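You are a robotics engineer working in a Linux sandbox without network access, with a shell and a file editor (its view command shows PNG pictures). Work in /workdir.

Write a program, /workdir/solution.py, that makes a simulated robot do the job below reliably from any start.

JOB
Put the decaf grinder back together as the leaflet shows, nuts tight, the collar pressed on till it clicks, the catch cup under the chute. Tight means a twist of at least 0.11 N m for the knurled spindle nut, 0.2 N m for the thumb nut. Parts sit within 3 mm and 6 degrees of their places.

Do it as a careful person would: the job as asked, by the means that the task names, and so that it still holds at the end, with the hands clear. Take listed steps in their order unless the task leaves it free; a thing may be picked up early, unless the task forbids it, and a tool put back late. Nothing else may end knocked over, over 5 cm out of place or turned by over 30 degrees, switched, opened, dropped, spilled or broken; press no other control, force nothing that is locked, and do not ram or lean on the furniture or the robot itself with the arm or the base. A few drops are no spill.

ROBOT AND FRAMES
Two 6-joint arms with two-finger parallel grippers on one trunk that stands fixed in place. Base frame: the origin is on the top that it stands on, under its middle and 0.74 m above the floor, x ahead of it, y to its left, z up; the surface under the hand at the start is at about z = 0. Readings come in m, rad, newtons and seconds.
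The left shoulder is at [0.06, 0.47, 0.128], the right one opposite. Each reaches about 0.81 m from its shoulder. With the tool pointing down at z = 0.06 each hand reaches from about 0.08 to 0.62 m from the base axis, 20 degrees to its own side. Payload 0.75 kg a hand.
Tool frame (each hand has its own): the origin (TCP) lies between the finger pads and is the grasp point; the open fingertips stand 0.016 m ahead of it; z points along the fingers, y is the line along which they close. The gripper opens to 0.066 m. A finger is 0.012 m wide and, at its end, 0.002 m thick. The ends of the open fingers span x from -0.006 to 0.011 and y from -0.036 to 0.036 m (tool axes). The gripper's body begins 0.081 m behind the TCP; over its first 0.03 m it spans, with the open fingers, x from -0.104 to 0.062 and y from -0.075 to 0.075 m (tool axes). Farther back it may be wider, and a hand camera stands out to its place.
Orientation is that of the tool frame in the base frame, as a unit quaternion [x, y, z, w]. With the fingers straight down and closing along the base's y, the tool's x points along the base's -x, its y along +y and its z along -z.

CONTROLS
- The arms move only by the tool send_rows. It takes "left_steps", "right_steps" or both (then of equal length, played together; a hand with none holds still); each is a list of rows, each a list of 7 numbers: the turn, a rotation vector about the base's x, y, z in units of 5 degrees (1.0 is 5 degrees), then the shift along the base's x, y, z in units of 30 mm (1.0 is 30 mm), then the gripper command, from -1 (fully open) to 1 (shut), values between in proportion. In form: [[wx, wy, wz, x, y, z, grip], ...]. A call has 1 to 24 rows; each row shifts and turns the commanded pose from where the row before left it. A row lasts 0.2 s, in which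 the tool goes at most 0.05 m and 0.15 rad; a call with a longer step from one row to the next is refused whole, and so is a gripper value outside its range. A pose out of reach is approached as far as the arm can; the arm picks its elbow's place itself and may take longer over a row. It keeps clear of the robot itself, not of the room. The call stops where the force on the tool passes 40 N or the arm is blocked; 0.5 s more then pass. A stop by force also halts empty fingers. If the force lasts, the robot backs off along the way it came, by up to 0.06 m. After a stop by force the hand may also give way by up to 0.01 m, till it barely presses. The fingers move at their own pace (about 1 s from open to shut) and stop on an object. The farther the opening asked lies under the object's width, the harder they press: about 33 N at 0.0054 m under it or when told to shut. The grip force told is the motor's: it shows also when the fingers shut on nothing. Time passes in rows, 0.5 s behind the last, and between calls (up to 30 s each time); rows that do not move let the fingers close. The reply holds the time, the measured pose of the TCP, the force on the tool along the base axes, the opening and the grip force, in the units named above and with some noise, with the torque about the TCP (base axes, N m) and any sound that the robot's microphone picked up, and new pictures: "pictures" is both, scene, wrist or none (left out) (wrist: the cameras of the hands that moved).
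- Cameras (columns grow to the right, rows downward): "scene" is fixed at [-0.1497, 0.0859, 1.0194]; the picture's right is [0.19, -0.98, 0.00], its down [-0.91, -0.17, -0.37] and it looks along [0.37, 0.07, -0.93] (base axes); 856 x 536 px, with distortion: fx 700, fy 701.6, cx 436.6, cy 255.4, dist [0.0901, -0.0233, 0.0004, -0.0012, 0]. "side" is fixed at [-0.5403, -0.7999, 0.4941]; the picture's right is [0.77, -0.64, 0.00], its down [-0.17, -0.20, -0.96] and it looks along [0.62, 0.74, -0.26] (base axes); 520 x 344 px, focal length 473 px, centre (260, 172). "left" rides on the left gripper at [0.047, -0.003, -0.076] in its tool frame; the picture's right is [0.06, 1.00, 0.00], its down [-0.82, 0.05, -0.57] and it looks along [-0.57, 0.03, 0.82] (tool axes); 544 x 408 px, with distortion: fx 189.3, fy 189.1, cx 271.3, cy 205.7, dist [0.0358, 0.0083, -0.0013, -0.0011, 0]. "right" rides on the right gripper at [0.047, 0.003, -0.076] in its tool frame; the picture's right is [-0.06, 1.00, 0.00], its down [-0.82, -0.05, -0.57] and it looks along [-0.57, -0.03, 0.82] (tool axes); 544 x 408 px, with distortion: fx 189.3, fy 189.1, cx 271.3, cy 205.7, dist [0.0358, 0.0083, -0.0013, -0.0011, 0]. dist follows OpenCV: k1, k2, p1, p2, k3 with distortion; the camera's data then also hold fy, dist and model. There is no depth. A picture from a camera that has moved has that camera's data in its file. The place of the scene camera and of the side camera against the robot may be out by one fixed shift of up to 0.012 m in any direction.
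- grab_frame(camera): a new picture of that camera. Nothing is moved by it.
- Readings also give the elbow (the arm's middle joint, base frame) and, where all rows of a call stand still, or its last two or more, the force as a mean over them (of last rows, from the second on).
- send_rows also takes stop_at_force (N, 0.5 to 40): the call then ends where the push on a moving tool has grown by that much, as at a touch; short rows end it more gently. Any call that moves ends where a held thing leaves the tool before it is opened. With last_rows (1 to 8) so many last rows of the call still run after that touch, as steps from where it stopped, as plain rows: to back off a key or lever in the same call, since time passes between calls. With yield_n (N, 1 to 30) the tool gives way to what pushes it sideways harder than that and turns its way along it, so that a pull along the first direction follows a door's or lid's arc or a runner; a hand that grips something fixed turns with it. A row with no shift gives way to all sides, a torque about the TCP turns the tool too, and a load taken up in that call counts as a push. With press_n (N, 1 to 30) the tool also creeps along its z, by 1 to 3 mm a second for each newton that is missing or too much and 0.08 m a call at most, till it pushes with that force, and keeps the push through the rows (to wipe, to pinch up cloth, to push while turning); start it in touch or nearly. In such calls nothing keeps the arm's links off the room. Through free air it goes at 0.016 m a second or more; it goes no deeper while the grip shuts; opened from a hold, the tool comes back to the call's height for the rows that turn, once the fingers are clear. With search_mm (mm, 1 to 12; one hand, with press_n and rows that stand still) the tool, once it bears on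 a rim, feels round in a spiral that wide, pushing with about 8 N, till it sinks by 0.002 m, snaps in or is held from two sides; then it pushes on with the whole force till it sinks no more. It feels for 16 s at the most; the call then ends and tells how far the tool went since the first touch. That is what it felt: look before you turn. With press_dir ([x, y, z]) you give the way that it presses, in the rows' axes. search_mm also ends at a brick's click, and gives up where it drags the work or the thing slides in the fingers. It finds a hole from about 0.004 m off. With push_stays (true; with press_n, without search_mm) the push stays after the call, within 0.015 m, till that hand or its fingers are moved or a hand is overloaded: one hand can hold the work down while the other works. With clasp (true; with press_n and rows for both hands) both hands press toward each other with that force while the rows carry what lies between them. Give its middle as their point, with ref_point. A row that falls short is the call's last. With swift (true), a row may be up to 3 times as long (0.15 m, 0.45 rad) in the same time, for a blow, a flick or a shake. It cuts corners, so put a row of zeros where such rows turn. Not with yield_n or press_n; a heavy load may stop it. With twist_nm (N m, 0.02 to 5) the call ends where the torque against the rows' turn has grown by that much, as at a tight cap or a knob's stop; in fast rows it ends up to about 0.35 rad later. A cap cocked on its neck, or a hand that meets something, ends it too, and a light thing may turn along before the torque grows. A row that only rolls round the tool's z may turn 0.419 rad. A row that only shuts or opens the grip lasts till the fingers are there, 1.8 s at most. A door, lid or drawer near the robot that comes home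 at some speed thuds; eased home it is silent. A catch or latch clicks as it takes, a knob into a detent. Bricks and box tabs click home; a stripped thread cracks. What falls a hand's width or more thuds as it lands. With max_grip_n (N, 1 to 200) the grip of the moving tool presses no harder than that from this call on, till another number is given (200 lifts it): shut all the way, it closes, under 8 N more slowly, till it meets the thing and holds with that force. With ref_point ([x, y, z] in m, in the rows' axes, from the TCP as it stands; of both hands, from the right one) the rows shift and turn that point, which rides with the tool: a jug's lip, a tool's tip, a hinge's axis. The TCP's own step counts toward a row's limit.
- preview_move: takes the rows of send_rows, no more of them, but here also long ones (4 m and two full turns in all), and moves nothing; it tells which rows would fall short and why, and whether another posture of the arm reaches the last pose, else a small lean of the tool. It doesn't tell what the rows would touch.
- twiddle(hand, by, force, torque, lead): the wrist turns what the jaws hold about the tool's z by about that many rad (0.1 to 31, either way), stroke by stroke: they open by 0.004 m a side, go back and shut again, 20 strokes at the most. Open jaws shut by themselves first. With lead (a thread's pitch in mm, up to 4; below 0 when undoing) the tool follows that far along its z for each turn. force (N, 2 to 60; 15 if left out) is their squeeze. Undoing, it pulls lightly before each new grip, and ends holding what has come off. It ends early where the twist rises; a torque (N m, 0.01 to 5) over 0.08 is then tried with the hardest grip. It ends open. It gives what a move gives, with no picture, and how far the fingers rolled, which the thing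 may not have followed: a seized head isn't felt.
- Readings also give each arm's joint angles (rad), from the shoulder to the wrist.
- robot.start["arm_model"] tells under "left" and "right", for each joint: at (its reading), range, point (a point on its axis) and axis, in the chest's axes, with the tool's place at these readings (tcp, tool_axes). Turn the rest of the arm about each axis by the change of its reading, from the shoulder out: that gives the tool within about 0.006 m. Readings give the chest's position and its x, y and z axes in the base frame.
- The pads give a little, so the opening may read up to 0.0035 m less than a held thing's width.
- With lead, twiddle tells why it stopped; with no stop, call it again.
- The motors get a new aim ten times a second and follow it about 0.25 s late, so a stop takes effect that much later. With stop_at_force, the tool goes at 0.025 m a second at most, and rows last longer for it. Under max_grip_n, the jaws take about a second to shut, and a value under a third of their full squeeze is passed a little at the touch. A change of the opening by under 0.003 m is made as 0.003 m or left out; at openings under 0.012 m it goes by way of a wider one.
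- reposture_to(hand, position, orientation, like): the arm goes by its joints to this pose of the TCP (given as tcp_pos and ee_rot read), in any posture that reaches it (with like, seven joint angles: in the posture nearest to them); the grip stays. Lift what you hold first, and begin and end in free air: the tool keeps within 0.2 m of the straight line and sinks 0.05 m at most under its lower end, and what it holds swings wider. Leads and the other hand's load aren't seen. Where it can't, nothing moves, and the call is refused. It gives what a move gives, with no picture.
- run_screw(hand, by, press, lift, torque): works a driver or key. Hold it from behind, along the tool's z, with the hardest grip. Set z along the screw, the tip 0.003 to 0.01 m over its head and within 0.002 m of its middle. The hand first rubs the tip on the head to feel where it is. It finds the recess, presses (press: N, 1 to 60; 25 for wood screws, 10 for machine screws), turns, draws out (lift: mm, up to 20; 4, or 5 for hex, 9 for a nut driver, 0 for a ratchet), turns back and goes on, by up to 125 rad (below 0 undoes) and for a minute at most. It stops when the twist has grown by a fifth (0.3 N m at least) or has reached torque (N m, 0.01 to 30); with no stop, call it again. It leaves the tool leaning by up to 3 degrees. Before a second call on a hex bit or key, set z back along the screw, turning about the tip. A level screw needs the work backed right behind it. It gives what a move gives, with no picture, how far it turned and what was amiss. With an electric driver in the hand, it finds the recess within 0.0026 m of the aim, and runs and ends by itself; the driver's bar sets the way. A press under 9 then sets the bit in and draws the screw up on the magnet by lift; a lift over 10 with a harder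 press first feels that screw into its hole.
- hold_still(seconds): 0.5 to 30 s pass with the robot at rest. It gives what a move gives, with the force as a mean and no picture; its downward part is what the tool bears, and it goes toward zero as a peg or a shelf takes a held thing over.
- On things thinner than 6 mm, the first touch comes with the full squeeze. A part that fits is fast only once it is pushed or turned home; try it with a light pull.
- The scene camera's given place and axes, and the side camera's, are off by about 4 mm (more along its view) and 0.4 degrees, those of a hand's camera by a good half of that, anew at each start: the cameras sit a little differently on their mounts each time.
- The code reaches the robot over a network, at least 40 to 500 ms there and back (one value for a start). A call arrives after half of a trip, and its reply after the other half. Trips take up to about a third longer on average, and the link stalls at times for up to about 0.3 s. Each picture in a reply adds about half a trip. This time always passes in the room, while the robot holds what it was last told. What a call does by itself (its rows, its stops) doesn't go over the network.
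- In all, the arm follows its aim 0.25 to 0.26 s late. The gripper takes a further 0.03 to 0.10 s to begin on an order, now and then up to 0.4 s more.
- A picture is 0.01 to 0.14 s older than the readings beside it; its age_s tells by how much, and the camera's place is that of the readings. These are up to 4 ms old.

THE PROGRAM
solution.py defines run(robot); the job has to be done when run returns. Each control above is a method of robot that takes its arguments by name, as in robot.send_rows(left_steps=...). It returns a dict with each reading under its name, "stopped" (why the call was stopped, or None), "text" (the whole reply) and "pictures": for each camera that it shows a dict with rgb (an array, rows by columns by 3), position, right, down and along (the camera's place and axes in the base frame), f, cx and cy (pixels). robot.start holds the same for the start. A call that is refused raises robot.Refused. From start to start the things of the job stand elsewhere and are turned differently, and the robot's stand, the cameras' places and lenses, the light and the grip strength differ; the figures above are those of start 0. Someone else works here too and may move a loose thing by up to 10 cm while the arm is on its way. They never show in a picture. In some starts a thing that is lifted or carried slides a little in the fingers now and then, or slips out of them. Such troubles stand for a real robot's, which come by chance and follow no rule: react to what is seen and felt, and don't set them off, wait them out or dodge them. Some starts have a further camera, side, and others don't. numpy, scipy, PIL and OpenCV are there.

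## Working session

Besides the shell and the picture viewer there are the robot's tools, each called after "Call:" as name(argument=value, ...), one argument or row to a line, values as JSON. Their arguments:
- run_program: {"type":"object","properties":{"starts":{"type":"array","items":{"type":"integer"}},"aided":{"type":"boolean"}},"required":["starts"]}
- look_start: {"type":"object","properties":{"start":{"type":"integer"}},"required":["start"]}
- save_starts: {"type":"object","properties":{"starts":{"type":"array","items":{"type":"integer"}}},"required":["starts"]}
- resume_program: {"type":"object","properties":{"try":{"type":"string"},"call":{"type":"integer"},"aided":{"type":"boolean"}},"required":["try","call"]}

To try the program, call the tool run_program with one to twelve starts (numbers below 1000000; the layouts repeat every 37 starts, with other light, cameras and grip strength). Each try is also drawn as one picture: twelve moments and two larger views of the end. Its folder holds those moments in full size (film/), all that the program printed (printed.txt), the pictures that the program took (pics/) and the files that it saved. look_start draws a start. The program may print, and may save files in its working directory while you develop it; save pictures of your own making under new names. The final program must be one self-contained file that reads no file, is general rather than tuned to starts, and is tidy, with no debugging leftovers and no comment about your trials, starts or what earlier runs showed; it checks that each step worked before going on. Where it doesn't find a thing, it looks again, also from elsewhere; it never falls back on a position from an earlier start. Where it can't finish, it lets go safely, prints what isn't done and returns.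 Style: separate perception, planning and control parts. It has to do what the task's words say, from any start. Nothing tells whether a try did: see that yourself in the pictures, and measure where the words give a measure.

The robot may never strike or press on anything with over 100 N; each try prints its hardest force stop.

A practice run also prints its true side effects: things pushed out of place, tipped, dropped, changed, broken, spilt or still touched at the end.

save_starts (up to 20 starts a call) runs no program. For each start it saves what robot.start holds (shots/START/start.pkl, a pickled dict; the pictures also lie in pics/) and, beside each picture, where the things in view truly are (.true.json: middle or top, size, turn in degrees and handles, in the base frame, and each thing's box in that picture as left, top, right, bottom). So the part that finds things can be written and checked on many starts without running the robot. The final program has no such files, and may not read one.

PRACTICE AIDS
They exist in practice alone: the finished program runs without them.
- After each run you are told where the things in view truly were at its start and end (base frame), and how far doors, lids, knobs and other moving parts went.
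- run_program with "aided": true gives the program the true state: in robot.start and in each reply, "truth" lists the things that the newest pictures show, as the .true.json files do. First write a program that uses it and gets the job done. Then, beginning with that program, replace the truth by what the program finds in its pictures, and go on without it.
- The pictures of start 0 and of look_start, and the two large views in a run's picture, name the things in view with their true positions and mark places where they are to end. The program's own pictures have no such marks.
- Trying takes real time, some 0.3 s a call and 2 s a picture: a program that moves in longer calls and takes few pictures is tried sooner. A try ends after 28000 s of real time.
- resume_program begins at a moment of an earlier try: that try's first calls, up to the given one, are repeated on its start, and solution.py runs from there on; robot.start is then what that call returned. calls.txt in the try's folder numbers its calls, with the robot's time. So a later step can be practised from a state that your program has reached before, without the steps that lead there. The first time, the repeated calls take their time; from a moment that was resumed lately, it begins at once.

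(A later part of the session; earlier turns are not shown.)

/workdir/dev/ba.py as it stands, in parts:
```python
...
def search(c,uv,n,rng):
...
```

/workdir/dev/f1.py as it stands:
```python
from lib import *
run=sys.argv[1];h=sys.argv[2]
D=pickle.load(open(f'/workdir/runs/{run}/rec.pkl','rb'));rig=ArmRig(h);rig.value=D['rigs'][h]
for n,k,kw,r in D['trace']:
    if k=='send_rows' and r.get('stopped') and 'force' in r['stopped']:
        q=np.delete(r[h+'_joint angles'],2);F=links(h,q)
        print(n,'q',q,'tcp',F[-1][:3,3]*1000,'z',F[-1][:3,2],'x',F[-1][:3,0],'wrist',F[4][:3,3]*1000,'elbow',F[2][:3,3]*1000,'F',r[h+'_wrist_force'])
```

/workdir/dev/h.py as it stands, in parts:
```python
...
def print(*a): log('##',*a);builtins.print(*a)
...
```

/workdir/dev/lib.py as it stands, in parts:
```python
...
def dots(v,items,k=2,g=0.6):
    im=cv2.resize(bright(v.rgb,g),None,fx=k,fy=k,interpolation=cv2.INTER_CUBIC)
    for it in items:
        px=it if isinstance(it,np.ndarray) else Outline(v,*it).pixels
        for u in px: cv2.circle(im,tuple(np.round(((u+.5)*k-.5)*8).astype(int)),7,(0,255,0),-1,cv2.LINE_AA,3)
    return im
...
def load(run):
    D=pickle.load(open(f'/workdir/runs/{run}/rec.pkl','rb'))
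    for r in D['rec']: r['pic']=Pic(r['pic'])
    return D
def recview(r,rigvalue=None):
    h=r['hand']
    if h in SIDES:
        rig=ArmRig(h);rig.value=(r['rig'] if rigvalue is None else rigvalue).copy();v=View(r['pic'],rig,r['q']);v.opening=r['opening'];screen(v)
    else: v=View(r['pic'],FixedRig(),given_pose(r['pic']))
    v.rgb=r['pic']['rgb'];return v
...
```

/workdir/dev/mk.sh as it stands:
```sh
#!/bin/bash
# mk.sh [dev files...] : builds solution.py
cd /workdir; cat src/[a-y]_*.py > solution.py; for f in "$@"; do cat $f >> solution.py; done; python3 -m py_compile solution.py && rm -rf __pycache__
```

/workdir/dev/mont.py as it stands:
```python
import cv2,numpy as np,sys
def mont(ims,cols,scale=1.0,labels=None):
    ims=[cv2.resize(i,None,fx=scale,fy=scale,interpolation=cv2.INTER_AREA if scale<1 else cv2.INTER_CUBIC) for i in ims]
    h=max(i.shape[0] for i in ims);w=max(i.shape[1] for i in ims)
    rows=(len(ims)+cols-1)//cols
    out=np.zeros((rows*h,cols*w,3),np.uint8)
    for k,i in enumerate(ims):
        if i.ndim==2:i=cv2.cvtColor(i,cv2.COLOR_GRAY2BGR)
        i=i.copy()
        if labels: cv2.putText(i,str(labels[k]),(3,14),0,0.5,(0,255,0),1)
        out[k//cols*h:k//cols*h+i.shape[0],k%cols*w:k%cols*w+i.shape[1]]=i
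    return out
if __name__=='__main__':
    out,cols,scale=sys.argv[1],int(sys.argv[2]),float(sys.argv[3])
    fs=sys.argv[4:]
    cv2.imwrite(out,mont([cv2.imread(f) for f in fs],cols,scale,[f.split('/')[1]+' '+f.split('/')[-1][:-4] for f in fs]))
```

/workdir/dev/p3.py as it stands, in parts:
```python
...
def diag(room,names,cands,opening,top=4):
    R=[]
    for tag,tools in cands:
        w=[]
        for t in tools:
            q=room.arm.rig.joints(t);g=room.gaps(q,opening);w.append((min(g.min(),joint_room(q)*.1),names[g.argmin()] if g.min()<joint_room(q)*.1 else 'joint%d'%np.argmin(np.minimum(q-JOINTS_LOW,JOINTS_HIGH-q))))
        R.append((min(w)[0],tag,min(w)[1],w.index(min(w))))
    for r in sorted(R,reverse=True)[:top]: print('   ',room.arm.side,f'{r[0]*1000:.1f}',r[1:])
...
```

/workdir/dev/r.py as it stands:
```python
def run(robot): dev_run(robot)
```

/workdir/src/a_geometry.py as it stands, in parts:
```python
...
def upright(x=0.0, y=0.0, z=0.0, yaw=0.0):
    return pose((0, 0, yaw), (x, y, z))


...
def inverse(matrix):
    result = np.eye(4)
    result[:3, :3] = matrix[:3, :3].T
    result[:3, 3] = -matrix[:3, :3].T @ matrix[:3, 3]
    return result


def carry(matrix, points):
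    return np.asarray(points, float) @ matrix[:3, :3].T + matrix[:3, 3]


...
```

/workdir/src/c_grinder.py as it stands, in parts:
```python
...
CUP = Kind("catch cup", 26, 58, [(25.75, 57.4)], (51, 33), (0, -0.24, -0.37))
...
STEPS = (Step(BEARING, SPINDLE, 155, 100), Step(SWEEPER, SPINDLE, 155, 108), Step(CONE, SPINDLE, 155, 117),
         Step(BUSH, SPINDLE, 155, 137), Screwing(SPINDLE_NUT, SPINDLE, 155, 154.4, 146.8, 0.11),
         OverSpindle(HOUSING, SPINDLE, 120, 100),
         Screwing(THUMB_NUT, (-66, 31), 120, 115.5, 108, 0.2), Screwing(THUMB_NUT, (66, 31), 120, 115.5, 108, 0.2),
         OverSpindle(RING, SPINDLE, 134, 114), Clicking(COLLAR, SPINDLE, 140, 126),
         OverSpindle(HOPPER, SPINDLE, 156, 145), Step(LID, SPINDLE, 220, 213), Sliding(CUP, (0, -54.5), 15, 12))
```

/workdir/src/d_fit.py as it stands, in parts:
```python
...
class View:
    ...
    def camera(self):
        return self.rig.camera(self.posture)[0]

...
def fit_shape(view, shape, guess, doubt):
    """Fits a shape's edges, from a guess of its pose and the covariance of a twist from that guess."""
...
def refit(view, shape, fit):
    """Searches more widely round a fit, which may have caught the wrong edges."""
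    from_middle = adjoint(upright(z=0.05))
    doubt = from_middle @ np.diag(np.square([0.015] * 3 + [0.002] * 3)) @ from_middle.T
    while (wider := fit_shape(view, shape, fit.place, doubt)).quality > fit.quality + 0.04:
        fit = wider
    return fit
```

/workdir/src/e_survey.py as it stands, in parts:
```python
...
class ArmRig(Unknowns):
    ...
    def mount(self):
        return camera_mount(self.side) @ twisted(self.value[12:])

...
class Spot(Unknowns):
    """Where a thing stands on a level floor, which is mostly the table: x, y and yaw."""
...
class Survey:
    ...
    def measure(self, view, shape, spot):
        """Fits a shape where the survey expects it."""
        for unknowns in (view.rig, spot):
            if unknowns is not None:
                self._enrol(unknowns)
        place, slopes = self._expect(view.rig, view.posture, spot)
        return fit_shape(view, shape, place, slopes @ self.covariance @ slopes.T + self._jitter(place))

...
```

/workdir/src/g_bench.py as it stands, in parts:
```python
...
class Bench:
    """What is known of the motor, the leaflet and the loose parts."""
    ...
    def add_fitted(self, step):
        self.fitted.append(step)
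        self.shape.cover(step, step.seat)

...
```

```bash
cd /workdir; dev/mk.sh dev/h.py dev/r.py
```

```text
(no output)
```

Call:
run_program(
  starts=[131,134,136,139,30,31,32,33,15,16],
  aided=true,
)

```text
start 131: the program ran to its end; ended at 1316 s after 818 calls; force stops 0; side effects: none; picture: runs/043_start131/film.png
truly, at the start (base frame, m): grinder motor middle [0.38, 0.182, 0.078], turned -94.0 degrees; brass bearing middle [0.351, 0.607, 0.004], turned -135.0 degrees; sweeper middle [0.23, 0.283, 0.005], turned -50.0 degrees; cone burr middle [0.543, 0.538, 0.01], turned -56.0 degrees; red bush middle [0.285, 0.509, 0.005], turned -3.0 degrees; burr housing middle [0.419, 0.39, 0.017], turned -91.0 degrees; ring burr middle [0.464, -0.061, 0.014], turned 60.0 degrees; bean hopper middle [0.299, -0.011, 0.038], turned -6.0 degrees; knobbed lid middle [0.213, 0.157, 0.014], turned 12.0 degrees; catch cup middle [0.297, -0.134, 0.029], turned -111.0 degrees; knurled spindle nut middle [0.479, 0.483, 0.006], turned -5.0 degrees; thumb nut middle [0.324, 0.368, 0.007], turned 58.0 degrees; thumb nut middle [0.151, -0.131, 0.007], turned 110.0 degrees; grind collar middle [0.39, -0.246, 0.015], turned -102.0 degrees; grinder leaflet middle [0.617, 0.271, 0.133], turned -88.0 degrees; tap handle middle [0.335, -0.43, 0.07], turned 90.0 degrees
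truly, at the end (base frame, m): grinder motor middle [0.379, 0.182, 0.078], turned -94.0 degrees; brass bearing middle [0.41, 0.18, 0.104], turned -117.0 degrees; sweeper middle [0.411, 0.179, 0.112], turned -50.0 degrees; red bush middle [0.411, 0.18, 0.141], turned -66.0 degrees; burr housing middle [0.41, 0.18, 0.117], turned -93.0 degrees; bean hopper middle [0.411, 0.181, 0.183], turned 20.0 degrees; knobbed lid middle [0.41, 0.18, 0.227], turned 38.0 degrees; catch cup middle [0.325, 0.187, 0.041], turned -53.0 degrees; thumb nut middle [0.415, 0.246, 0.115], turned 123.0 degrees; thumb nut middle [0.406, 0.114, 0.115], turned 141.0 degrees; grind collar middle [0.41, 0.18, 0.141], turned 0.0 degrees; tap handle middle [0.275, -0.43, 0.07], turned 90.0 degrees; tap handle middle [0.335, -0.43, 0.07], turned 90.0 degrees; tap handle middle [0.395, -0.43, 0.07], turned 90.0 degrees; tap lever middle [0.275, -0.49, 0.037], turned -90.0 degrees; tap lever middle [0.335, -0.49, 0.037], turned -90.0 degrees
Trying again: a part has slipped out of the left hand.
fitted 13
calls 818 real 2561s

start 134: the program ran to its end; ended at 1136 s after 809 calls; force stops 0; side effects: none; picture: runs/043_start134/film.png
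truly, at the start (base frame, m): grinder motor middle [0.398, 0.17, 0.078], turned -92.0 degrees; brass bearing middle [0.471, 0.377, 0.004], turned -89.0 degrees; sweeper middle [0.238, 0.447, 0.005], turned -97.0 degrees; cone burr middle [0.237, 0.304, 0.01], turned 81.0 degrees; red bush middle [0.19, 0.549, 0.005], turned 96.0 degrees; burr housing middle [0.369, 0.463, 0.017], turned -173.0 degrees; ring burr middle [0.261, 0.372, 0.014], turned 121.0 degrees; bean hopper middle [0.228, -0.007, 0.038], turned -147.0 degrees; knobbed lid middle [0.389, -0.028, 0.014], turned 176.0 degrees; catch cup middle [0.141, -0.023, 0.029], turned 3.0 degrees; knurled spindle nut middle [0.292, 0.299, 0.006], turned 135.0 degrees; thumb nut middle [0.235, 0.159, 0.007], turned 43.0 degrees; thumb nut middle [0.152, 0.227, 0.007], turned -133.0 degrees; grind collar middle [0.587, -0.01, 0.015], turned -152.0 degrees; tap handle middle [0.275, -0.38, 0.07], turned 90.0 degrees; tap handle middle [0.335, -0.38, 0.07], turned 90.0 degrees
truly, at the end (base frame, m): grinder motor middle [0.401, 0.164, 0.078], turned -88.0 degrees; cone burr middle [0.432, 0.166, 0.127], turned 22.0 degrees; burr housing middle [0.432, 0.166, 0.117], turned 92.0 degrees; ring burr middle [0.432, 0.166, 0.128], turned 109.0 degrees; bean hopper middle [0.432, 0.166, 0.183], turned -115.0 degrees; knobbed lid middle [0.431, 0.166, 0.227], turned -167.0 degrees; catch cup middle [0.345, 0.162, 0.041], turned -162.0 degrees; knurled spindle nut middle [0.432, 0.165, 0.153], turned -145.0 degrees; thumb nut middle [0.434, 0.099, 0.115], turned 177.0 degrees; thumb nut middle [0.43, 0.231, 0.115], turned -12.0 degrees; grind collar middle [0.432, 0.166, 0.141], turned -36.0 degrees; tap handle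 middle [0.275, -0.38, 0.07], turned 90.0 degrees; tap handle middle [0.335, -0.38, 0.07], turned 90.0 degrees; tap lever middle [0.275, -0.44, 0.037], turned -90.0 degrees; tap handle middle [0.395, -0.38, 0.07], turned 90.0 degrees; tap lever middle [0.335, -0.44, 0.037], turned -90.0 degrees
Trying again: the bean hopper has slid in the fingers.
fitted 13
calls 809 real 2386s

start 136: the program ran to its end; ended at 1434 s after 920 calls; force stops 0; side effects: none; picture: runs/043_start136/film.png
truly, at the start (base frame, m): grinder motor middle [0.34, 0.217, 0.078], turned -91.0 degrees; brass bearing middle [0.23, 0.371, 0.004], turned 120.0 degrees; sweeper middle [0.191, 0.472, 0.005], turned 157.0 degrees; cone burr middle [0.249, 0.013, 0.01], turned 72.0 degrees; burr housing middle [0.368, 0.441, 0.017], turned -42.0 degrees; ring burr middle [0.224, -0.218, 0.014], turned 124.0 degrees; bean hopper middle [0.453, -0.02, 0.038], turned 83.0 degrees; knobbed lid middle [0.254, -0.071, 0.014], turned 174.0 degrees; catch cup middle [0.562, -0.05, 0.029], turned 38.0 degrees; knurled spindle nut middle [0.251, 0.423, 0.006], turned -152.0 degrees; thumb nut middle [0.132, 0.183, 0.007], turned 136.0 degrees; thumb nut middle [0.121, 0.02, 0.007], turned 74.0 degrees; grind collar middle [0.088, -0.081, 0.015], turned 155.0 degrees; grinder leaflet middle [0.573, 0.298, 0.133], turned -87.0 degrees; tap handle middle [0.345, -0.38, 0.07], turned 90.0 degrees; tap handle middle [0.285, -0.38, 0.07], turned 90.0 degrees
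truly, at the end (base frame, m): grinder motor middle [0.339, 0.218, 0.078], turned -91.0 degrees; brass bearing middle [0.37, 0.218, 0.104], turned 61.0 degrees; cone burr middle [0.37, 0.218, 0.127], turned 102.0 degrees; burr housing middle [0.37, 0.218, 0.117], turned -91.0 degrees; ring burr middle [0.369, 0.219, 0.128], turned -176.0 degrees; bean hopper middle [0.369, 0.218, 0.183], turned 96.0 degrees; knobbed lid middle [0.369, 0.217, 0.227], turned -157.0 degrees; catch cup middle [0.284, 0.22, 0.041], turned 35.0 degrees; knurled spindle nut middle [0.37, 0.218, 0.153], turned 170.0 degrees; thumb nut middle [0.371, 0.284, 0.115], turned -96.0 degrees; thumb nut middle [0.369, 0.152, 0.115], turned 146.0 degrees; grind collar middle [0.37, 0.218, 0.141], turned 64.0 degrees; tap handle middle [0.225, -0.38, 0.07], turned 90.0 degrees; tap handle middle [0.285, -0.38, 0.07], turned 90.0 degrees; tap handle middle [0.345, -0.38, 0.07], turned 90.0 degrees; tap lever middle [0.225, -0.44, 0.037], turned -90.0 degrees
Trying again: the red bush is not to be seen.
Trying again: the catch cup has slid in the fingers.
fitted 13
calls 920 real 2726s

start 139: the program ran to its end; ended at 1656 s after 906 calls; force stops 0; side effects: none; picture: runs/043_start139/film.png
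truly, at the start (base frame, m): grinder motor middle [0.366, 0.137, 0.078], turned -88.0 degrees; brass bearing middle [0.399, 0.33, 0.004], turned -130.0 degrees; sweeper middle [0.377, 0.431, 0.005], turned -177.0 degrees; cone burr middle [0.454, 0.421, 0.01], turned 122.0 degrees; red bush middle [0.237, 0.468, 0.005], turned 40.0 degrees; burr housing middle [0.172, 0.335, 0.017], turned 83.0 degrees; ring burr middle [0.162, 0.168, 0.014], turned -135.0 degrees; bean hopper middle [0.453, -0.015, 0.038], turned -4.0 degrees; knobbed lid middle [0.2, -0.179, 0.014], turned -92.0 degrees; catch cup middle [0.376, -0.148, 0.029], turned -65.0 degrees; knurled spindle nut middle [0.328, 0.434, 0.006], turned 160.0 degrees; thumb nut middle [0.603, -0.025, 0.007], turned 48.0 degrees; thumb nut middle [0.473, -0.163, 0.007], turned 104.0 degrees; grind collar middle [0.188, -0.049, 0.015], turned 13.0 degrees; grinder leaflet middle [0.605, 0.311, 0.133], turned -89.0 degrees
truly, at the end (base frame, m): grinder motor middle [0.363, 0.14, 0.078], turned -87.0 degrees; sweeper middle [0.394, 0.141, 0.112], turned -132.0 degrees; cone burr middle [0.394, 0.141, 0.127], turned 125.0 degrees; burr housing middle [0.393, 0.141, 0.117], turned 93.0 degrees; ring burr middle [0.393, 0.141, 0.128], turned -101.0 degrees; bean hopper middle [0.394, 0.141, 0.183], turned -135.0 degrees; knobbed lid middle [0.394, 0.141, 0.227], turned 3.0 degrees; catch cup middle [0.309, 0.137, 0.041], turned 161.0 degrees; knurled spindle nut middle [0.394, 0.141, 0.153], turned 153.0 degrees; thumb nut middle [0.39, 0.207, 0.115], turned -131.0 degrees; thumb nut middle [0.398, 0.075, 0.115], turned 134.0 degrees; grind collar middle [0.393, 0.141, 0.141], turned 47.0 degrees; tap handle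 middle [0.275, -0.48, 0.07], turned 90.0 degrees; tap handle middle [0.335, -0.48, 0.07], turned 90.0 degrees; tap handle middle [0.395, -0.48, 0.07], turned 90.0 degrees; tap lever middle [0.275, -0.54, 0.037], turned -90.0 degrees
Trying again: the sweeper is not where it was seen.
fitted 13
calls 906 real 3144s

start 30: the program ran to its end; ended at 1394 s after 918 calls; force stops 1, the hardest at 41 N; side effects: none; picture: runs/043_start30/film.png
truly, at the start (base frame, m): grinder motor middle [0.312, 0.18, 0.078], turned 10.0 degrees; brass bearing middle [0.312, 0.393, 0.004], turned 140.0 degrees; sweeper middle [0.298, 0.569, 0.005], turned -59.0 degrees; cone burr middle [0.162, 0.124, 0.01], turned -164.0 degrees; red bush middle [0.072, 0.286, 0.005], turned 130.0 degrees; burr housing middle [0.394, 0.384, 0.017], turned -98.0 degrees; ring burr middle [0.115, 0.209, 0.014], turned -108.0 degrees; bean hopper middle [0.552, -0.007, 0.038], turned -157.0 degrees; knobbed lid middle [0.197, -0.044, 0.014], turned 167.0 degrees; catch cup middle [0.304, -0.206, 0.029], turned 65.0 degrees; knurled spindle nut middle [0.247, 0.42, 0.006], turned -6.0 degrees; thumb nut middle [0.214, -0.12, 0.007], turned -57.0 degrees; thumb nut middle [0.294, 0.319, 0.007], turned 35.0 degrees; grind collar middle [0.349, -0.005, 0.015], turned 102.0 degrees; tap handle middle [0.285, -0.38, 0.07], turned 90.0 degrees; tap handle middle [0.345, -0.38, 0.07], turned 90.0 degrees
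truly, at the end (base frame, m): grinder motor middle [0.311, 0.18, 0.078], turned 10.0 degrees; sweeper middle [0.306, 0.21, 0.112], turned -139.0 degrees; cone burr middle [0.306, 0.211, 0.127], turned -93.0 degrees; burr housing middle [0.306, 0.211, 0.117], turned -170.0 degrees; ring burr middle [0.306, 0.21, 0.128], turned -78.0 degrees; bean hopper middle [0.306, 0.211, 0.183], turned 152.0 degrees; knobbed lid middle [0.306, 0.21, 0.227], turned -168.0 degrees; catch cup middle [0.321, 0.127, 0.041], turned -77.0 degrees; thumb nut middle [0.371, 0.222, 0.115], turned -76.0 degrees; thumb nut middle [0.241, 0.199, 0.115], turned -100.0 degrees; grind collar middle [0.306, 0.211, 0.141], turned 113.0 degrees; tap handle middle [0.225, -0.38, 0.07], turned 90.0 degrees; tap handle middle [0.285, -0.38, 0.07], turned 90.0 degrees; tap handle middle [0.345, -0.38, 0.07], turned 90.0 degrees; tap lever middle [0.225, -0.44, 0.037], turned -90.0 degrees; tap lever middle [0.285, -0.44, 0.037], turned -90.0 degrees
Trying again: a part has slipped out of the left hand.
fitted 13
calls 918 real 2597s

start 31: the program ran to its end; ended at 1500 s after 867 calls; force stops 0; side effects: none; picture: runs/043_start31/film.png
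truly, at the start (base frame, m): grinder motor middle [0.391, 0.152, 0.078], turned -5.0 degrees; brass bearing middle [0.339, 0.323, 0.004], turned -168.0 degrees; sweeper middle [0.238, 0.156, 0.005], turned -153.0 degrees; cone burr middle [0.237, 0.278, 0.01], turned -120.0 degrees; red bush middle [0.176, 0.308, 0.005], turned -12.0 degrees; burr housing middle [0.45, 0.387, 0.017], turned -67.0 degrees; ring burr middle [0.147, 0.106, 0.014], turned -42.0 degrees; bean hopper middle [0.386, -0.009, 0.038], turned 165.0 degrees; knobbed lid middle [0.478, -0.075, 0.014], turned -171.0 degrees; catch cup middle [0.284, -0.249, 0.029], turned 135.0 degrees; knurled spindle nut middle [0.355, 0.421, 0.006], turned -13.0 degrees; thumb nut middle [0.295, -0.179, 0.007], turned -141.0 degrees; thumb nut middle [0.14, -0.047, 0.007], turned 15.0 degrees; grind collar middle [0.41, -0.221, 0.015], turned 86.0 degrees; grinder leaflet middle [0.629, 0.317, 0.133], turned -91.0 degrees; tap handle middle [0.335, -0.43, 0.07], turned 90.0 degrees
truly, at the end (base frame, m): grinder motor middle [0.391, 0.152, 0.078], turned -5.0 degrees; brass bearing middle [0.394, 0.183, 0.104], turned 54.0 degrees; sweeper middle [0.394, 0.183, 0.112], turned -38.0 degrees; cone burr middle [0.393, 0.182, 0.127], turned -9.0 degrees; red bush middle [0.394, 0.183, 0.141], turned -3.0 degrees; burr housing middle [0.393, 0.183, 0.117], turned -6.0 degrees; ring burr middle [0.393, 0.183, 0.128], turned -18.0 degrees; bean hopper middle [0.394, 0.184, 0.183], turned -164.0 degrees; knobbed lid middle [0.394, 0.184, 0.227], turned -87.0 degrees; catch cup middle [0.387, 0.099, 0.041], turned -13.0 degrees; knurled spindle nut middle [0.394, 0.183, 0.153], turned -12.0 degrees; thumb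 nut middle [0.459, 0.177, 0.115], turned -122.0 degrees; thumb nut middle [0.328, 0.189, 0.115], turned 49.0 degrees; grind collar middle [0.393, 0.183, 0.141], turned -180.0 degrees; tap handle middle [0.275, -0.43, 0.07], turned 90.0 degrees; tap handle middle [0.335, -0.43, 0.07], turned 90.0 degrees
Trying again: the grind collar has slid in the fingers.
Trying again: the catch cup does not go into its place.
fitted 13
calls 867 real 2903s

start 32: the program ran to its end; ended at 1164 s after 818 calls; force stops 0; side effects: none; picture: runs/043_start32/film.png
truly, at the start (base frame, m): grinder motor middle [0.382, 0.188, 0.078], turned 178.0 degrees; brass bearing middle [0.347, 0.027, 0.004], turned 177.0 degrees; sweeper middle [0.146, 0.242, 0.005], turned 99.0 degrees; cone burr middle [0.274, 0.35, 0.01], turned -52.0 degrees; red bush middle [0.307, 0.056, 0.005], turned 176.0 degrees; burr housing middle [0.365, 0.408, 0.017], turned 92.0 degrees; ring burr middle [0.216, 0.209, 0.014], turned -22.0 degrees; bean hopper middle [0.463, -0.25, 0.038], turned -160.0 degrees; knobbed lid middle [0.351, -0.101, 0.014], turned 22.0 degrees; catch cup middle [0.604, -0.132, 0.029], turned -39.0 degrees; knurled spindle nut middle [0.254, 0.5, 0.006], turned -156.0 degrees; thumb nut middle [0.254, -0.069, 0.007], turned -123.0 degrees; thumb nut middle [0.434, -0.019, 0.007], turned -34.0 degrees; grind collar middle [0.18, -0.213, 0.015], turned 65.0 degrees; grinder leaflet middle [0.616, 0.377, 0.133], turned -88.0 degrees; tap handle middle [0.275, -0.43, 0.07], turned 90.0 degrees
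truly, at the end (base frame, m): grinder motor middle [0.382, 0.188, 0.078], turned 178.0 degrees; sweeper middle [0.381, 0.157, 0.112], turned 132.0 degrees; cone burr middle [0.381, 0.157, 0.127], turned -70.0 degrees; red bush middle [0.381, 0.157, 0.141], turned 38.0 degrees; burr housing middle [0.381, 0.157, 0.117], turned -2.0 degrees; ring burr middle [0.381, 0.157, 0.128], turned -10.0 degrees; bean hopper middle [0.381, 0.157, 0.183], turned -73.0 degrees; knobbed lid middle [0.38, 0.157, 0.227], turned 35.0 degrees; catch cup middle [0.384, 0.243, 0.041], turned -104.0 degrees; knurled spindle nut middle [0.381, 0.157, 0.153], turned -128.0 degrees; thumb nut middle [0.447, 0.154, 0.115], turned -54.0 degrees; thumb nut middle [0.315, 0.16, 0.115], turned 155.0 degrees; grind collar middle [0.381, 0.157, 0.141], turned 122.0 degrees; tap handle middle [0.275, -0.43, 0.07], turned 90.0 degrees; tap handle middle [0.335, -0.43, 0.07], turned 90.0 degrees; tap handle middle [0.395, -0.43, 0.07], turned 90.0 degrees
fitted 13
calls 818 real 2311s

start 33: the program ran to its end; ended at 1258 s after 776 calls; force stops 0; side effects: none; picture: runs/043_start33/film.png
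truly, at the start (base frame, m): grinder motor middle [0.378, 0.172, 0.078], turned -19.0 degrees; brass bearing middle [0.275, 0.319, 0.004], turned -106.0 degrees; sweeper middle [0.132, 0.316, 0.005], turned -70.0 degrees; cone burr middle [0.428, 0.54, 0.01], turned -102.0 degrees; red bush middle [0.324, 0.343, 0.005], turned -174.0 degrees; burr housing middle [0.432, 0.387, 0.017], turned -82.0 degrees; ring burr middle [0.549, -0.051, 0.014], turned 123.0 degrees; bean hopper middle [0.186, 0.033, 0.038], turned 69.0 degrees; knobbed lid middle [0.374, -0.01, 0.014], turned -18.0 degrees; catch cup middle [0.341, -0.151, 0.029], turned 138.0 degrees; knurled spindle nut middle [0.145, 0.25, 0.006], turned 99.0 degrees; thumb nut middle [0.534, -0.207, 0.007], turned 8.0 degrees; thumb nut middle [0.216, -0.15, 0.007], turned -109.0 degrees; grind collar middle [0.453, -0.111, 0.015], turned -116.0 degrees; grinder leaflet middle [0.618, 0.25, 0.133], turned -91.0 degrees; tap handle middle [0.275, -0.43, 0.07], turned 90.0 degrees
truly, at the end (base frame, m): grinder motor middle [0.378, 0.173, 0.078], turned -19.0 degrees; brass bearing middle [0.389, 0.203, 0.104], turned -124.0 degrees; sweeper middle [0.388, 0.202, 0.112], turned -36.0 degrees; cone burr middle [0.388, 0.202, 0.127], turned -153.0 degrees; red bush middle [0.388, 0.202, 0.141], turned -165.0 degrees; burr housing middle [0.389, 0.202, 0.117], turned -19.0 degrees; ring burr middle [0.389, 0.202, 0.128], turned 148.0 degrees; bean hopper middle [0.388, 0.202, 0.183], turned 109.0 degrees; knobbed lid middle [0.388, 0.202, 0.227], turned -7.0 degrees; catch cup middle [0.361, 0.122, 0.041], turned 7.0 degrees; knurled spindle nut middle [0.388, 0.202, 0.153], turned 175.0 degrees; thumb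 nut middle [0.451, 0.18, 0.115], turned -42.0 degrees; thumb nut middle [0.326, 0.224, 0.115], turned 162.0 degrees; grind collar middle [0.389, 0.202, 0.141], turned -151.0 degrees; tap handle middle [0.275, -0.43, 0.07], turned 90.0 degrees; tap handle middle [0.335, -0.43, 0.07], turned 90.0 degrees
fitted 13
calls 776 real 2417s

start 15: the program ran to its end; ended at 1311 s after 874 calls; force stops 0; side effects: none; picture: runs/043_start15/film.png
truly, at the start (base frame, m): grinder motor middle [0.391, 0.074, 0.078], turned 109.0 degrees; brass bearing middle [0.317, 0.424, 0.004], turned 42.0 degrees; sweeper middle [0.357, 0.299, 0.005], turned -45.0 degrees; cone burr middle [0.103, 0.276, 0.01], turned 23.0 degrees; red bush middle [0.192, 0.312, 0.005], turned 72.0 degrees; burr housing middle [0.477, 0.35, 0.017], turned 93.0 degrees; ring burr middle [0.203, 0.115, 0.014], turned -45.0 degrees; bean hopper middle [0.34, -0.11, 0.038], turned -65.0 degrees; knobbed lid middle [0.136, -0.075, 0.014], turned -38.0 degrees; catch cup middle [0.521, -0.185, 0.029], turned 164.0 degrees; knurled spindle nut middle [0.375, 0.439, 0.006], turned 40.0 degrees; thumb nut middle [0.103, 0.116, 0.007], turned -112.0 degrees; thumb nut middle [0.449, -0.158, 0.007], turned -152.0 degrees; grind collar middle [0.227, -0.055, 0.015], turned -2.0 degrees; tap handle middle [0.335, -0.43, 0.07], turned 90.0 degrees; tap handle middle [0.275, -0.43, 0.07], turned 90.0 degrees
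truly, at the end (base frame, m): grinder motor middle [0.391, 0.074, 0.078], turned 108.0 degrees; brass bearing middle [0.362, 0.064, 0.104], turned 16.0 degrees; cone burr middle [0.362, 0.064, 0.127], turned 41.0 degrees; burr housing middle [0.362, 0.064, 0.117], turned 108.0 degrees; ring burr middle [0.362, 0.065, 0.128], turned -42.0 degrees; bean hopper middle [0.362, 0.064, 0.183], turned -148.0 degrees; knobbed lid middle [0.361, 0.064, 0.227], turned 11.0 degrees; catch cup middle [0.444, 0.09, 0.041], turned -122.0 degrees; knurled spindle nut middle [0.362, 0.064, 0.153], turned 17.0 degrees; thumb nut middle [0.383, 0.002, 0.115], turned -88.0 degrees; thumb nut middle [0.341, 0.127, 0.115], turned 97.0 degrees; grind collar middle [0.362, 0.064, 0.141], turned 21.0 degrees; tap handle middle [0.275, -0.43, 0.07], turned 90.0 degrees; tap handle middle [0.335, -0.43, 0.07], turned 90.0 degrees; tap handle middle [0.395, -0.43, 0.07], turned 90.0 degrees; tap lever middle [0.275, -0.49, 0.037], turned -90.0 degrees
Trying again: the thumb nut is not where it was seen.
Trying again: a part has slipped out of the left hand.
fitted 13
calls 874 real 2449s

start 16: the program ran to its end; ended at 1665 s after 879 calls; force stops 0; side effects: none; picture: runs/043_start16/film.png
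truly, at the start (base frame, m): grinder motor middle [0.202, 0.055, 0.078], turned -88.0 degrees; brass bearing middle [0.314, 0.293, 0.004], turned 11.0 degrees; sweeper middle [0.372, 0.24, 0.005], turned 145.0 degrees; cone burr middle [0.307, 0.232, 0.01], turned -105.0 degrees; red bush middle [0.254, 0.309, 0.005], turned 78.0 degrees; burr housing middle [0.368, 0.098, 0.017], turned 91.0 degrees; ring burr middle [0.475, 0.023, 0.014], turned -16.0 degrees; bean hopper middle [0.636, 0.021, 0.038], turned -139.0 degrees; knobbed lid middle [0.533, -0.117, 0.014], turned -14.0 degrees; catch cup middle [0.325, -0.197, 0.029], turned 2.0 degrees; knurled spindle nut middle [0.262, 0.436, 0.006], turned -151.0 degrees; thumb nut middle [0.434, 0.147, 0.007], turned 109.0 degrees; thumb nut middle [0.201, -0.137, 0.007], turned 18.0 degrees; grind collar middle [0.107, -0.122, 0.015], turned -14.0 degrees; grinder leaflet middle [0.606, 0.305, 0.133], turned -93.0 degrees; tap handle middle [0.275, -0.48, 0.07], turned 90.0 degrees
truly, at the end (base frame, m): grinder motor middle [0.202, 0.055, 0.078], turned -88.0 degrees; brass bearing middle [0.234, 0.057, 0.104], turned -16.0 degrees; sweeper middle [0.234, 0.056, 0.112], turned 106.0 degrees; cone burr middle [0.233, 0.056, 0.127], turned -106.0 degrees; burr housing middle [0.233, 0.057, 0.117], turned 92.0 degrees; ring burr middle [0.233, 0.056, 0.128], turned -45.0 degrees; bean hopper middle [0.233, 0.056, 0.183], turned 58.0 degrees; knobbed lid middle [0.233, 0.057, 0.227], turned 94.0 degrees; catch cup middle [0.145, 0.055, 0.041], turned -41.0 degrees; knurled spindle nut middle [0.233, 0.056, 0.153], turned -174.0 degrees; thumb nut middle [0.231, 0.122, 0.115], turned -129.0 degrees; thumb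 nut middle [0.235, -0.01, 0.115], turned 170.0 degrees; grind collar middle [0.233, 0.057, 0.141], turned 63.0 degrees; tap handle middle [0.275, -0.48, 0.07], turned 90.0 degrees; tap handle middle [0.335, -0.48, 0.07], turned 90.0 degrees; tap handle middle [0.395, -0.48, 0.07], turned 90.0 degrees
Trying again: the left arm finds no free route.
Trying again: the catch cup has slid in the fingers.
Trying again: the catch cup is not where it was seen.
fitted 13
calls 879 real 3325s
```

```bash
cd /workdir; export OMP_NUM_THREADS=1 OPENBLAS_NUM_THREADS=1; grep -h "engage" runs/043_*/log.txt | awk '{printf "%s:%s ",$3,$5}'; echo; grep -h "wring" runs/043_*/log.txt | python3 -c "
import sys,re
print([max(map(float,re.search(r'\[(.*)\]',l).group(1).split())) for l in sys.stdin if ']' in l])"; for r in runs/043_*; do echo $r $(grep "fitted TRUE" $r/log.txt | tail -1 | cut -c1-110) snap=$(grep -c snap $r/log.txt); done; grep -h "SLIP\|TIPPED\|examine" runs/043_*/log.txt | cut -c1-200; echo; grep -B6 -A6 "passed its limit" runs/043_start30/log.txt | cut -c1-200; python3 dev/f1.py 043_start30 left; python3 dev/f1.py 043_start30 right
```

```text
True:0.2 True:0.1 True:0.1 True:0.1 True:-0.1 True:0.0 True:0.1 True:0.2 True:0.1 True:0.2 True:0.2 True:0.6 True:0.3 True:0.2 True:0.1 True:0.0 True:0.1 True:0.0 True:0.1 True:0.1 True:0.2 True:0.2 True:0.0 True:0.2 True:0.0 True:0.3 True:0.1 True:0.1 True:0.1 True:0.2 
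[0.22, 0.4, 0.33, 0.21, 0.34, 0.4, 0.27, 0.34, 0.33, 0.23, 0.33, 0.32, 0.26, 0.38, 0.32, 0.33, 0.29, 0.3, 0.34, 0.21, 0.32, 0.31, 0.29, 0.35, 0.33, 0.21, 0.32, 0.31, 0.22, 0.32, 0.35]
runs/043_start131 816 fitted TRUE [0.325, 0.187] local [ -1.2 -54.2] z [0.012, 0.07] tilt 0 yaw -53.0 (age 0) snap=1
runs/043_start134 807 fitted TRUE [0.345, 0.162] local [ 0. -56.] z [0.012, 0.07] tilt 0 yaw -162.0 (age 0) snap=1
runs/043_start136 918 fitted TRUE [0.284, 0.22] local [ -1. -55.] z [0.012, 0.07] tilt 0 yaw 35.0 (age 0) snap=1
runs/043_start139 904 fitted TRUE [0.309, 0.137] local [ 0.2 -54.1] z [0.012, 0.07] tilt 0 yaw 161.0 (age 0) snap=1
runs/043_start15 873 fitted TRUE [0.444, 0.09] local [ -1.2 -55.4] z [0.012, 0.07] tilt 0 yaw -122.0 (age 0) snap=1
runs/043_start16 878 fitted TRUE [0.145, 0.055] local [ -2. -57.] z [0.012, 0.07] tilt 0 yaw -41.0 (age 0) snap=1
runs/043_start30 916 fitted TRUE [0.321, 0.127] local [ 0.6 -53.9] z [0.012, 0.07] tilt 0 yaw -77.0 (age 0) snap=0
runs/043_start31 865 fitted TRUE [0.387, 0.099] local [ 0.6 -53.1] z [0.012, 0.07] tilt 0 yaw -13.0 (age 0) snap=1
runs/043_start32 817 fitted TRUE [0.384, 0.243] local [ -0.1 -55. ] z [0.012, 0.07] tilt 0 yaw -104.0 (age 0) snap=1
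runs/043_start33 774 fitted TRUE [0.361, 0.122] local [ 0.5 -53.8] z [0.012, 0.07] tilt 0 yaw 7.0 (age 0) snap=1
   SLIP [{'name': 'cone burr', 'centre': [0.536, 0.537, 0.01], 'size': [0.035, 0.033, 0.02], 'yaw': -47.0, 'tilt': 0, 'foot_top_z': [0.0, 0.02], 'call': 156}]
  204 examine cone burr True views 3 0@-0:140/0.72 116@-77:4/0.36 116@-12:3/0.37 180@-0:-0/0.35 TRUE (0, -47.0, 11, 0)
  240 examine red bush True views 3 0@0:90/0.82 90@-173:23/0.47 90@-158:20/0.45 90@22:17/0.44 TRUE (0, 102.0, 4, 0)
   SLIP [{'name': 'ring burr', 'centre': [0.201, 0.122, 0.014], 'size': [0.049, 0.048, 0.028], 'yaw': -45.0, 'tilt': 0, 'foot_top_z': [0.0, 0.028], 'call': 627}]
  672 examine ring burr True views 2 0@0:126/0.85 90@-90:-5/0.28 90@90:-9/0.27 90@-58:-28/0.24 TRUE (0, -45.0, 2, 0)
   SLIP [{'name': 'bean hopper', 'centre': [0.502, 0.067, 0.029], 'size': [0.058, 0.057, 0.075], 'yaw': -106.0, 'tilt': 90, 'foot_top_z': [-0.011, 0.07], 'call': 701}]
  747 examine bean hopper True views 2 90@-16:116/0.65 0@0:-58/0.16 180@0:-88/0.14 TRUE (90, -106.0, 8, 0)
   TIPPED {'name': 'bean hopper', 'centre': [0.502, 0.067, 0.029], 'size': [0.058, 0.057, 0.075], 'yaw': -106.0, 'tilt': 90, 'foot_top_z': [-0.011, 0.07], 'call': 748}
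  781 examine bean hopper True views 3 90@-60:216/0.64 0@-60:-111/0.14 90@-111:-181/0.09 180@-60:-189/0.12 TRUE (90, -151.0, 8, 0)
  814 examine bean hopper True views 3 0@-120:272/0.83 180@-120:-67/0.27 90@75:-77/0.24 90@165:-88/0.19 TRUE (0, -158.0, 2, 0)

  652 load q 0.62 0.63 px 1.6 [  8.  -3. -26.   1.  -1.   0.] 0.0508  
  652 motor q 0.88 share 0.49 moved [ 0.5  0.6 -0.5 -0.6]
  654 load q 0.58 0.58 px 1.4 [ -6. -16. -44.   1.  -1.  -0.] 0.0508  
  654 motor q 0.87 share 0.30 moved [-2.9  0.4 -0.1 -0.4]
  668 load q 0.57 0.61 px 2.4 [11.  8.  3.  1. -1. -1.] 0.0508  TRUE [0.306, 0.21] local [ 0.3 30.4] z [0.126, 0.157] tilt 1 yaw 113.0 (age 0)
  668 lower True foot 126.3 goal 129.0 F [ 0.2 -0.3 15.3]
   call 680 {'stopped in row 1 (left hand)': 'the force on the tool passed its limit at 41 N (the readings are from after the stop); the commanded pose is now the measured one'} stopped in row 1 (left
  687 fitted TRUE [0.306, 0.211] local [ 0.5 31.4] z [0.126, 0.156] tilt 0 yaw 113.0 (age 0)
== bean hopper call 687 real 2021s
  691 plan left cost 6.6 yaw 2.62 tilt -0.6 lift 0.0 skew 2.618 None  at [553.17  -5.8   -0.  ] [[0.552, -0.007, 0.038]]
   call 699 {'stopped in row 21 (left hand)': 'the held thing left the tool; the commanded pose is now the measured one', 'heard': 'thud'} stopped in row 21 (left hand): the held thing left the tool; 
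## Trying again: a part has slipped out of the left hand.
   SLIP [{'name': 'bean hopper', 'centre': [0.502, 0.067, 0.029], 'size': [0.058, 0.057, 0.075], 'yaw': -106.0, 'tilt': 90, 'foot_top_z': [-0.011, 0.07], 'call': 701}]
680 q [ 0.81 -0.1   1.93 -0.    1.14 -0.04] tcp [306.36 213.8  161.62] z [ 0.13 -0.13 -0.98] x [-0.65  0.74 -0.18] wrist [280.85 239.85 357.96] elbow [ 79.66 449.52 432.53] F [2.4, -2.3, 4.0]
680 q [ 0.75 -0.52  1.93 -0.05  1.76  0.01] tcp [ 208.57 -345.27  268.23] z [ 0.02 -0.05 -1.  ] x [-0.75 -0.66  0.02] wrist [ 204.32 -335.55  467.65] elbow [ -12.1  -537.17  417.54] F [-0.7, 0.1, 0.5]
```

```bash
cd /workdir; sed -n '/== catch cup/,$p' runs/043_start16/log.txt | cut -c1-210 | head -70; echo; grep "motor q\|==" runs/043_start134/log.txt | awk '/==/{print;next}{s=$0; sub(/.*\[/,"",s); sub(/\].*/,"",s); split(s,a," "); if (a[1]>12||a[1]<-12||a[2]>1.8||a[2]<-1.8||a[3]>1.8||a[3]<-1.8) print}' | cut -c1-120
```

```text
== catch cup call 713 real 2391s
  716 plan left cost 26.2 yaw -0.52 tilt 1.0 lift 0.012 skew -0.524 None  at [ 323.8  -199.44    0.  ] [[0.325, -0.197, 0.029]]
## Trying again: the left arm finds no free route.
  731 load q 0.64 0.85 px 14.7 [-16. -33.  -1.  -2.   1.   8.] 0.0502 SLID TRUE [0.284, 0.252] local [-194.    88.8] z [0.023, 0.082] tilt 0 yaw -148.0 (age 0)
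  744 plan left cost 21.0 yaw -2.88 tilt 1.0 lift 0.012 skew -0.264 None  at [  271.14   249.37 -2615.55] [[0.281, 0.249, 0.029]]
  756 load q 0.85 0.87 px 3.0 [ 4. 25.  2. -2.  0.  1.] 0.0502  TRUE [0.118, 0.057] local [ -4.9 -83.9] z [0.117, 0.175] tilt 0 yaw -45.0 (age 0)
  756 motor q 0.63 share 0.37 moved [12.3  0.3 -0.9  0.2]
  758 load q 0.72 0.71 px 1.9 [ 3. 34.  4. -2.  0.  0.] 0.0502  
  758 motor q 0.65 share 0.08 moved [0. 0. 0. 0.]
  768 load q 0.87 0.90 px 5.7 [ 17.   5. -10.  -2.   1.   3.] 0.0502  TRUE [0.117, 0.057] local [ -5.  -84.9] z [0.016, 0.079] tilt 4 yaw -43.0 (age 0)
  768 motor q 0.55 share 0.18 moved [-11.3   0.4   0.8  -0.2]
  771 load q 0.07 0.42 px 25.5 [ 127. -122.  -98.   -0.    7.   13.] 0.0502  TRUE [0.129, 0.059] local [ -6.5 -72.8] z [0.01, 0.084] tilt 17 yaw -45.0 (age 0)
  771 motor q 0.45 share 0.32 moved [0. 0. 0. 0.]
  773 load q 0.07 0.30 px 23.5 [-34. -88.   7.  -1.  -0.  12.] 0.0502  TRUE [0.131, 0.06] local [ -7.5 -70.8] z [0.012, 0.084] tilt 16 yaw -44.0 (age 0)
  773 motor q 0.36 share 0.39 moved [0. 0. 0. 0.]
  775 load q 0.07 0.28 px 23.9 [  67. -187.  -72.    4.    4.   12.] 0.0502  TRUE [0.131, 0.06] local [ -7.5 -70.8] z [0.011, 0.084] tilt 17 yaw -44.0 (age 0)
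  775 motor q 0.44 share 0.35 moved [0. 0. 0. 0.]
  777 load q 0.09 0.53 px 21.4 [ 68. 270.   3. -18.   5.   6.] 0.0499 SLID TRUE [0.134, 0.061] local [ -8.4 -67.7] z [0.011, 0.085] tilt 17 yaw -43.0 (age 0)
## Trying again: the catch cup has slid in the fingers.
  784 load q 0.02 0.40 px 29.2 [ 95. 287. -13. -19.   7.  10.] 0.0499  TRUE [0.324, 0.279] local [-219.6  129.7] z [0.019, 0.081] tilt 3 yaw -129.0 (age 0)
  798 sight q 0.35 [  319.39   279.76 -2351.46] [[0.35, 0.294, 0.029]]
## Trying again: the catch cup is not where it was seen.
  839 stock cup 0.21/8 1 of 1
  844 plan left cost 21.2 yaw -2.62 tilt 1.0 lift 0.012 skew -2.618 None  at [340.48 292.67  -0.  ] [[0.35, 0.294, 0.029]]
  855 load q 0.59 0.72 px 2.3 [ 22. -35.   1.   1.   1.   0.] 0.0505  TRUE [0.115, 0.059] local [ -7.  -86.8] z [0.115, 0.174] tilt 1 yaw -46.0 (age 0)
  855 motor q 0.60 share 0.41 moved [10.8  2.1  0.3  0.2]
  857 load q 0.65 0.71 px 1.8 [ 21. -22.   5.   1.   1.   0.] 0.0505  
  857 motor q 0.69 share 0.17 moved [24.8  0.1 -2.2  0.3]
  865 load q 0.71 0.76 px 3.6 [ -2. -45. -15.  -1.  -1.   1.] 0.0505  TRUE [0.116, 0.056] local [ -4.  -85.9] z [0.014, 0.073] tilt 1 yaw -43.0 (age 0)
  865 motor q 0.43 share 0.27 moved [0. 0. 0. 0.]
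  868 load q 0.71 0.73 px 3.8 [ -5. -13.  -7.   1.   0.   2.] 0.0505  TRUE [0.143, 0.056] local [ -3.1 -58.9] z [0.013, 0.074] tilt 2 yaw -43.0 (age 0)
  868 motor q 0.42 share 0.45 moved [0. 0. 0. 0.]
  870 load q 0.75 0.73 px 2.1 [ 32. -25.  10.   1.   1.  -1.] 0.0505  TRUE [0.144, 0.056] local [ -3.  -57.9] z [0.014, 0.074] tilt 3 yaw -44.0 (age 0)
  870 motor q 0.41 share 0.44 moved [0. 0. 0. 0.]
  878 fitted TRUE [0.145, 0.055] local [ -2. -57.] z [0.012, 0.07] tilt 0 yaw -41.0 (age 0)
## fitted 13
## calls 879 real 3325s

== brass bearing call 4 real 5s
== sweeper call 80 real 178s
== cone burr call 114 real 241s
== red bush call 147 real 309s
== knurled spindle nut call 189 real 400s
== burr housing call 266 real 730s
== thumb nut call 302 real 816s
== thumb nut call 397 real 1207s
  411 motor q 0.78 share 0.74 moved [17.3  0.2  0.7 -0.3]
  487 motor q 0.67 share 0.69 moved [51.2  4.3  6.6 -0.4]
== ring burr call 498 real 1656s
== grind collar call 552 real 1788s
== bean hopper call 618 real 1946s
== knobbed lid call 735 real 2207s
== catch cup call 771 real 2291s
```

```bash
cd /workdir; export OMP_NUM_THREADS=1 OPENBLAS_NUM_THREADS=1; cat > dev/f5.py <<'EOF'
from lib import *
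D=load('043_start30');print([(n,k,r['heard']) for n,k,kw,r in D['trace'] if r.get('heard')])
D=load('043_start16');ims=[]
for r in D['rec']:
    if r['call'] in(857,865,868,870) and r['hand']=='left':
        v=recview(r);b=Bench()
        for st in STEPS[:12]: b.add_fitted(st)
        v.screens+=[(s,inverse(v.rig.mount())@r['held']) for s in CUP.solids]
        b.motor=Spot(*r['motor'],.002,.015);v.rig.spread=v.rig.spread*.05
        f=refit(v,b.shape,b.survey.measure(v,b.shape,b.motor));c=fit_shape(v,CUP,inverse(v.rig.mount())@r['held'],np.diag(np.square([.02,.02,.02,.002,.002,.002])))
        t=r['truth']['catch cup'][0];m=r['truth']['grinder motor'][0]
        print(r['call'],round(f.quality,2),'cup by fit',carry(inverse(f.place)@c.place,[0,0,.029])*1000,'by survey',carry(inverse(upright(*r['motor'][:2],yaw=r['motor'][2]))@v.camera@c.place,[0,0,.029])*1000,'true',carry(inverse(upright(*m['centre'][:2],yaw=np.radians(m['yaw']))),t['centre'])*1000)
        ims.append(dots(v,[(b.shape,f.place)],k=1.4))
cv2.imwrite('/tmp/m.png',np.hstack(ims[1::2]))
EOF
python3 dev/f5.py
```

```text
[(699, 'send_rows', 'thud')]
857 0.65 cup by fit [  0.01 -78.81  63.73] by survey [  0.74 -81.22  64.06] true [ -3.93 -83.91  64.  ]
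865 0.45 cup by fit [ -0.52 -82.55  42.72] by survey [ -0.71 -82.08  42.97] true [ -4.   -85.91  43.  ]
868 0.44 cup by fit [  0.87 -57.56  43.53] by survey [  0.55 -54.74  43.4 ] true [ -3.06 -58.93  44.  ]
870 0.39 cup by fit [  3.12 -54.95  41.15] by survey [  0.63 -54.46  44.06] true [ -3.02 -57.93  44.  ]
```

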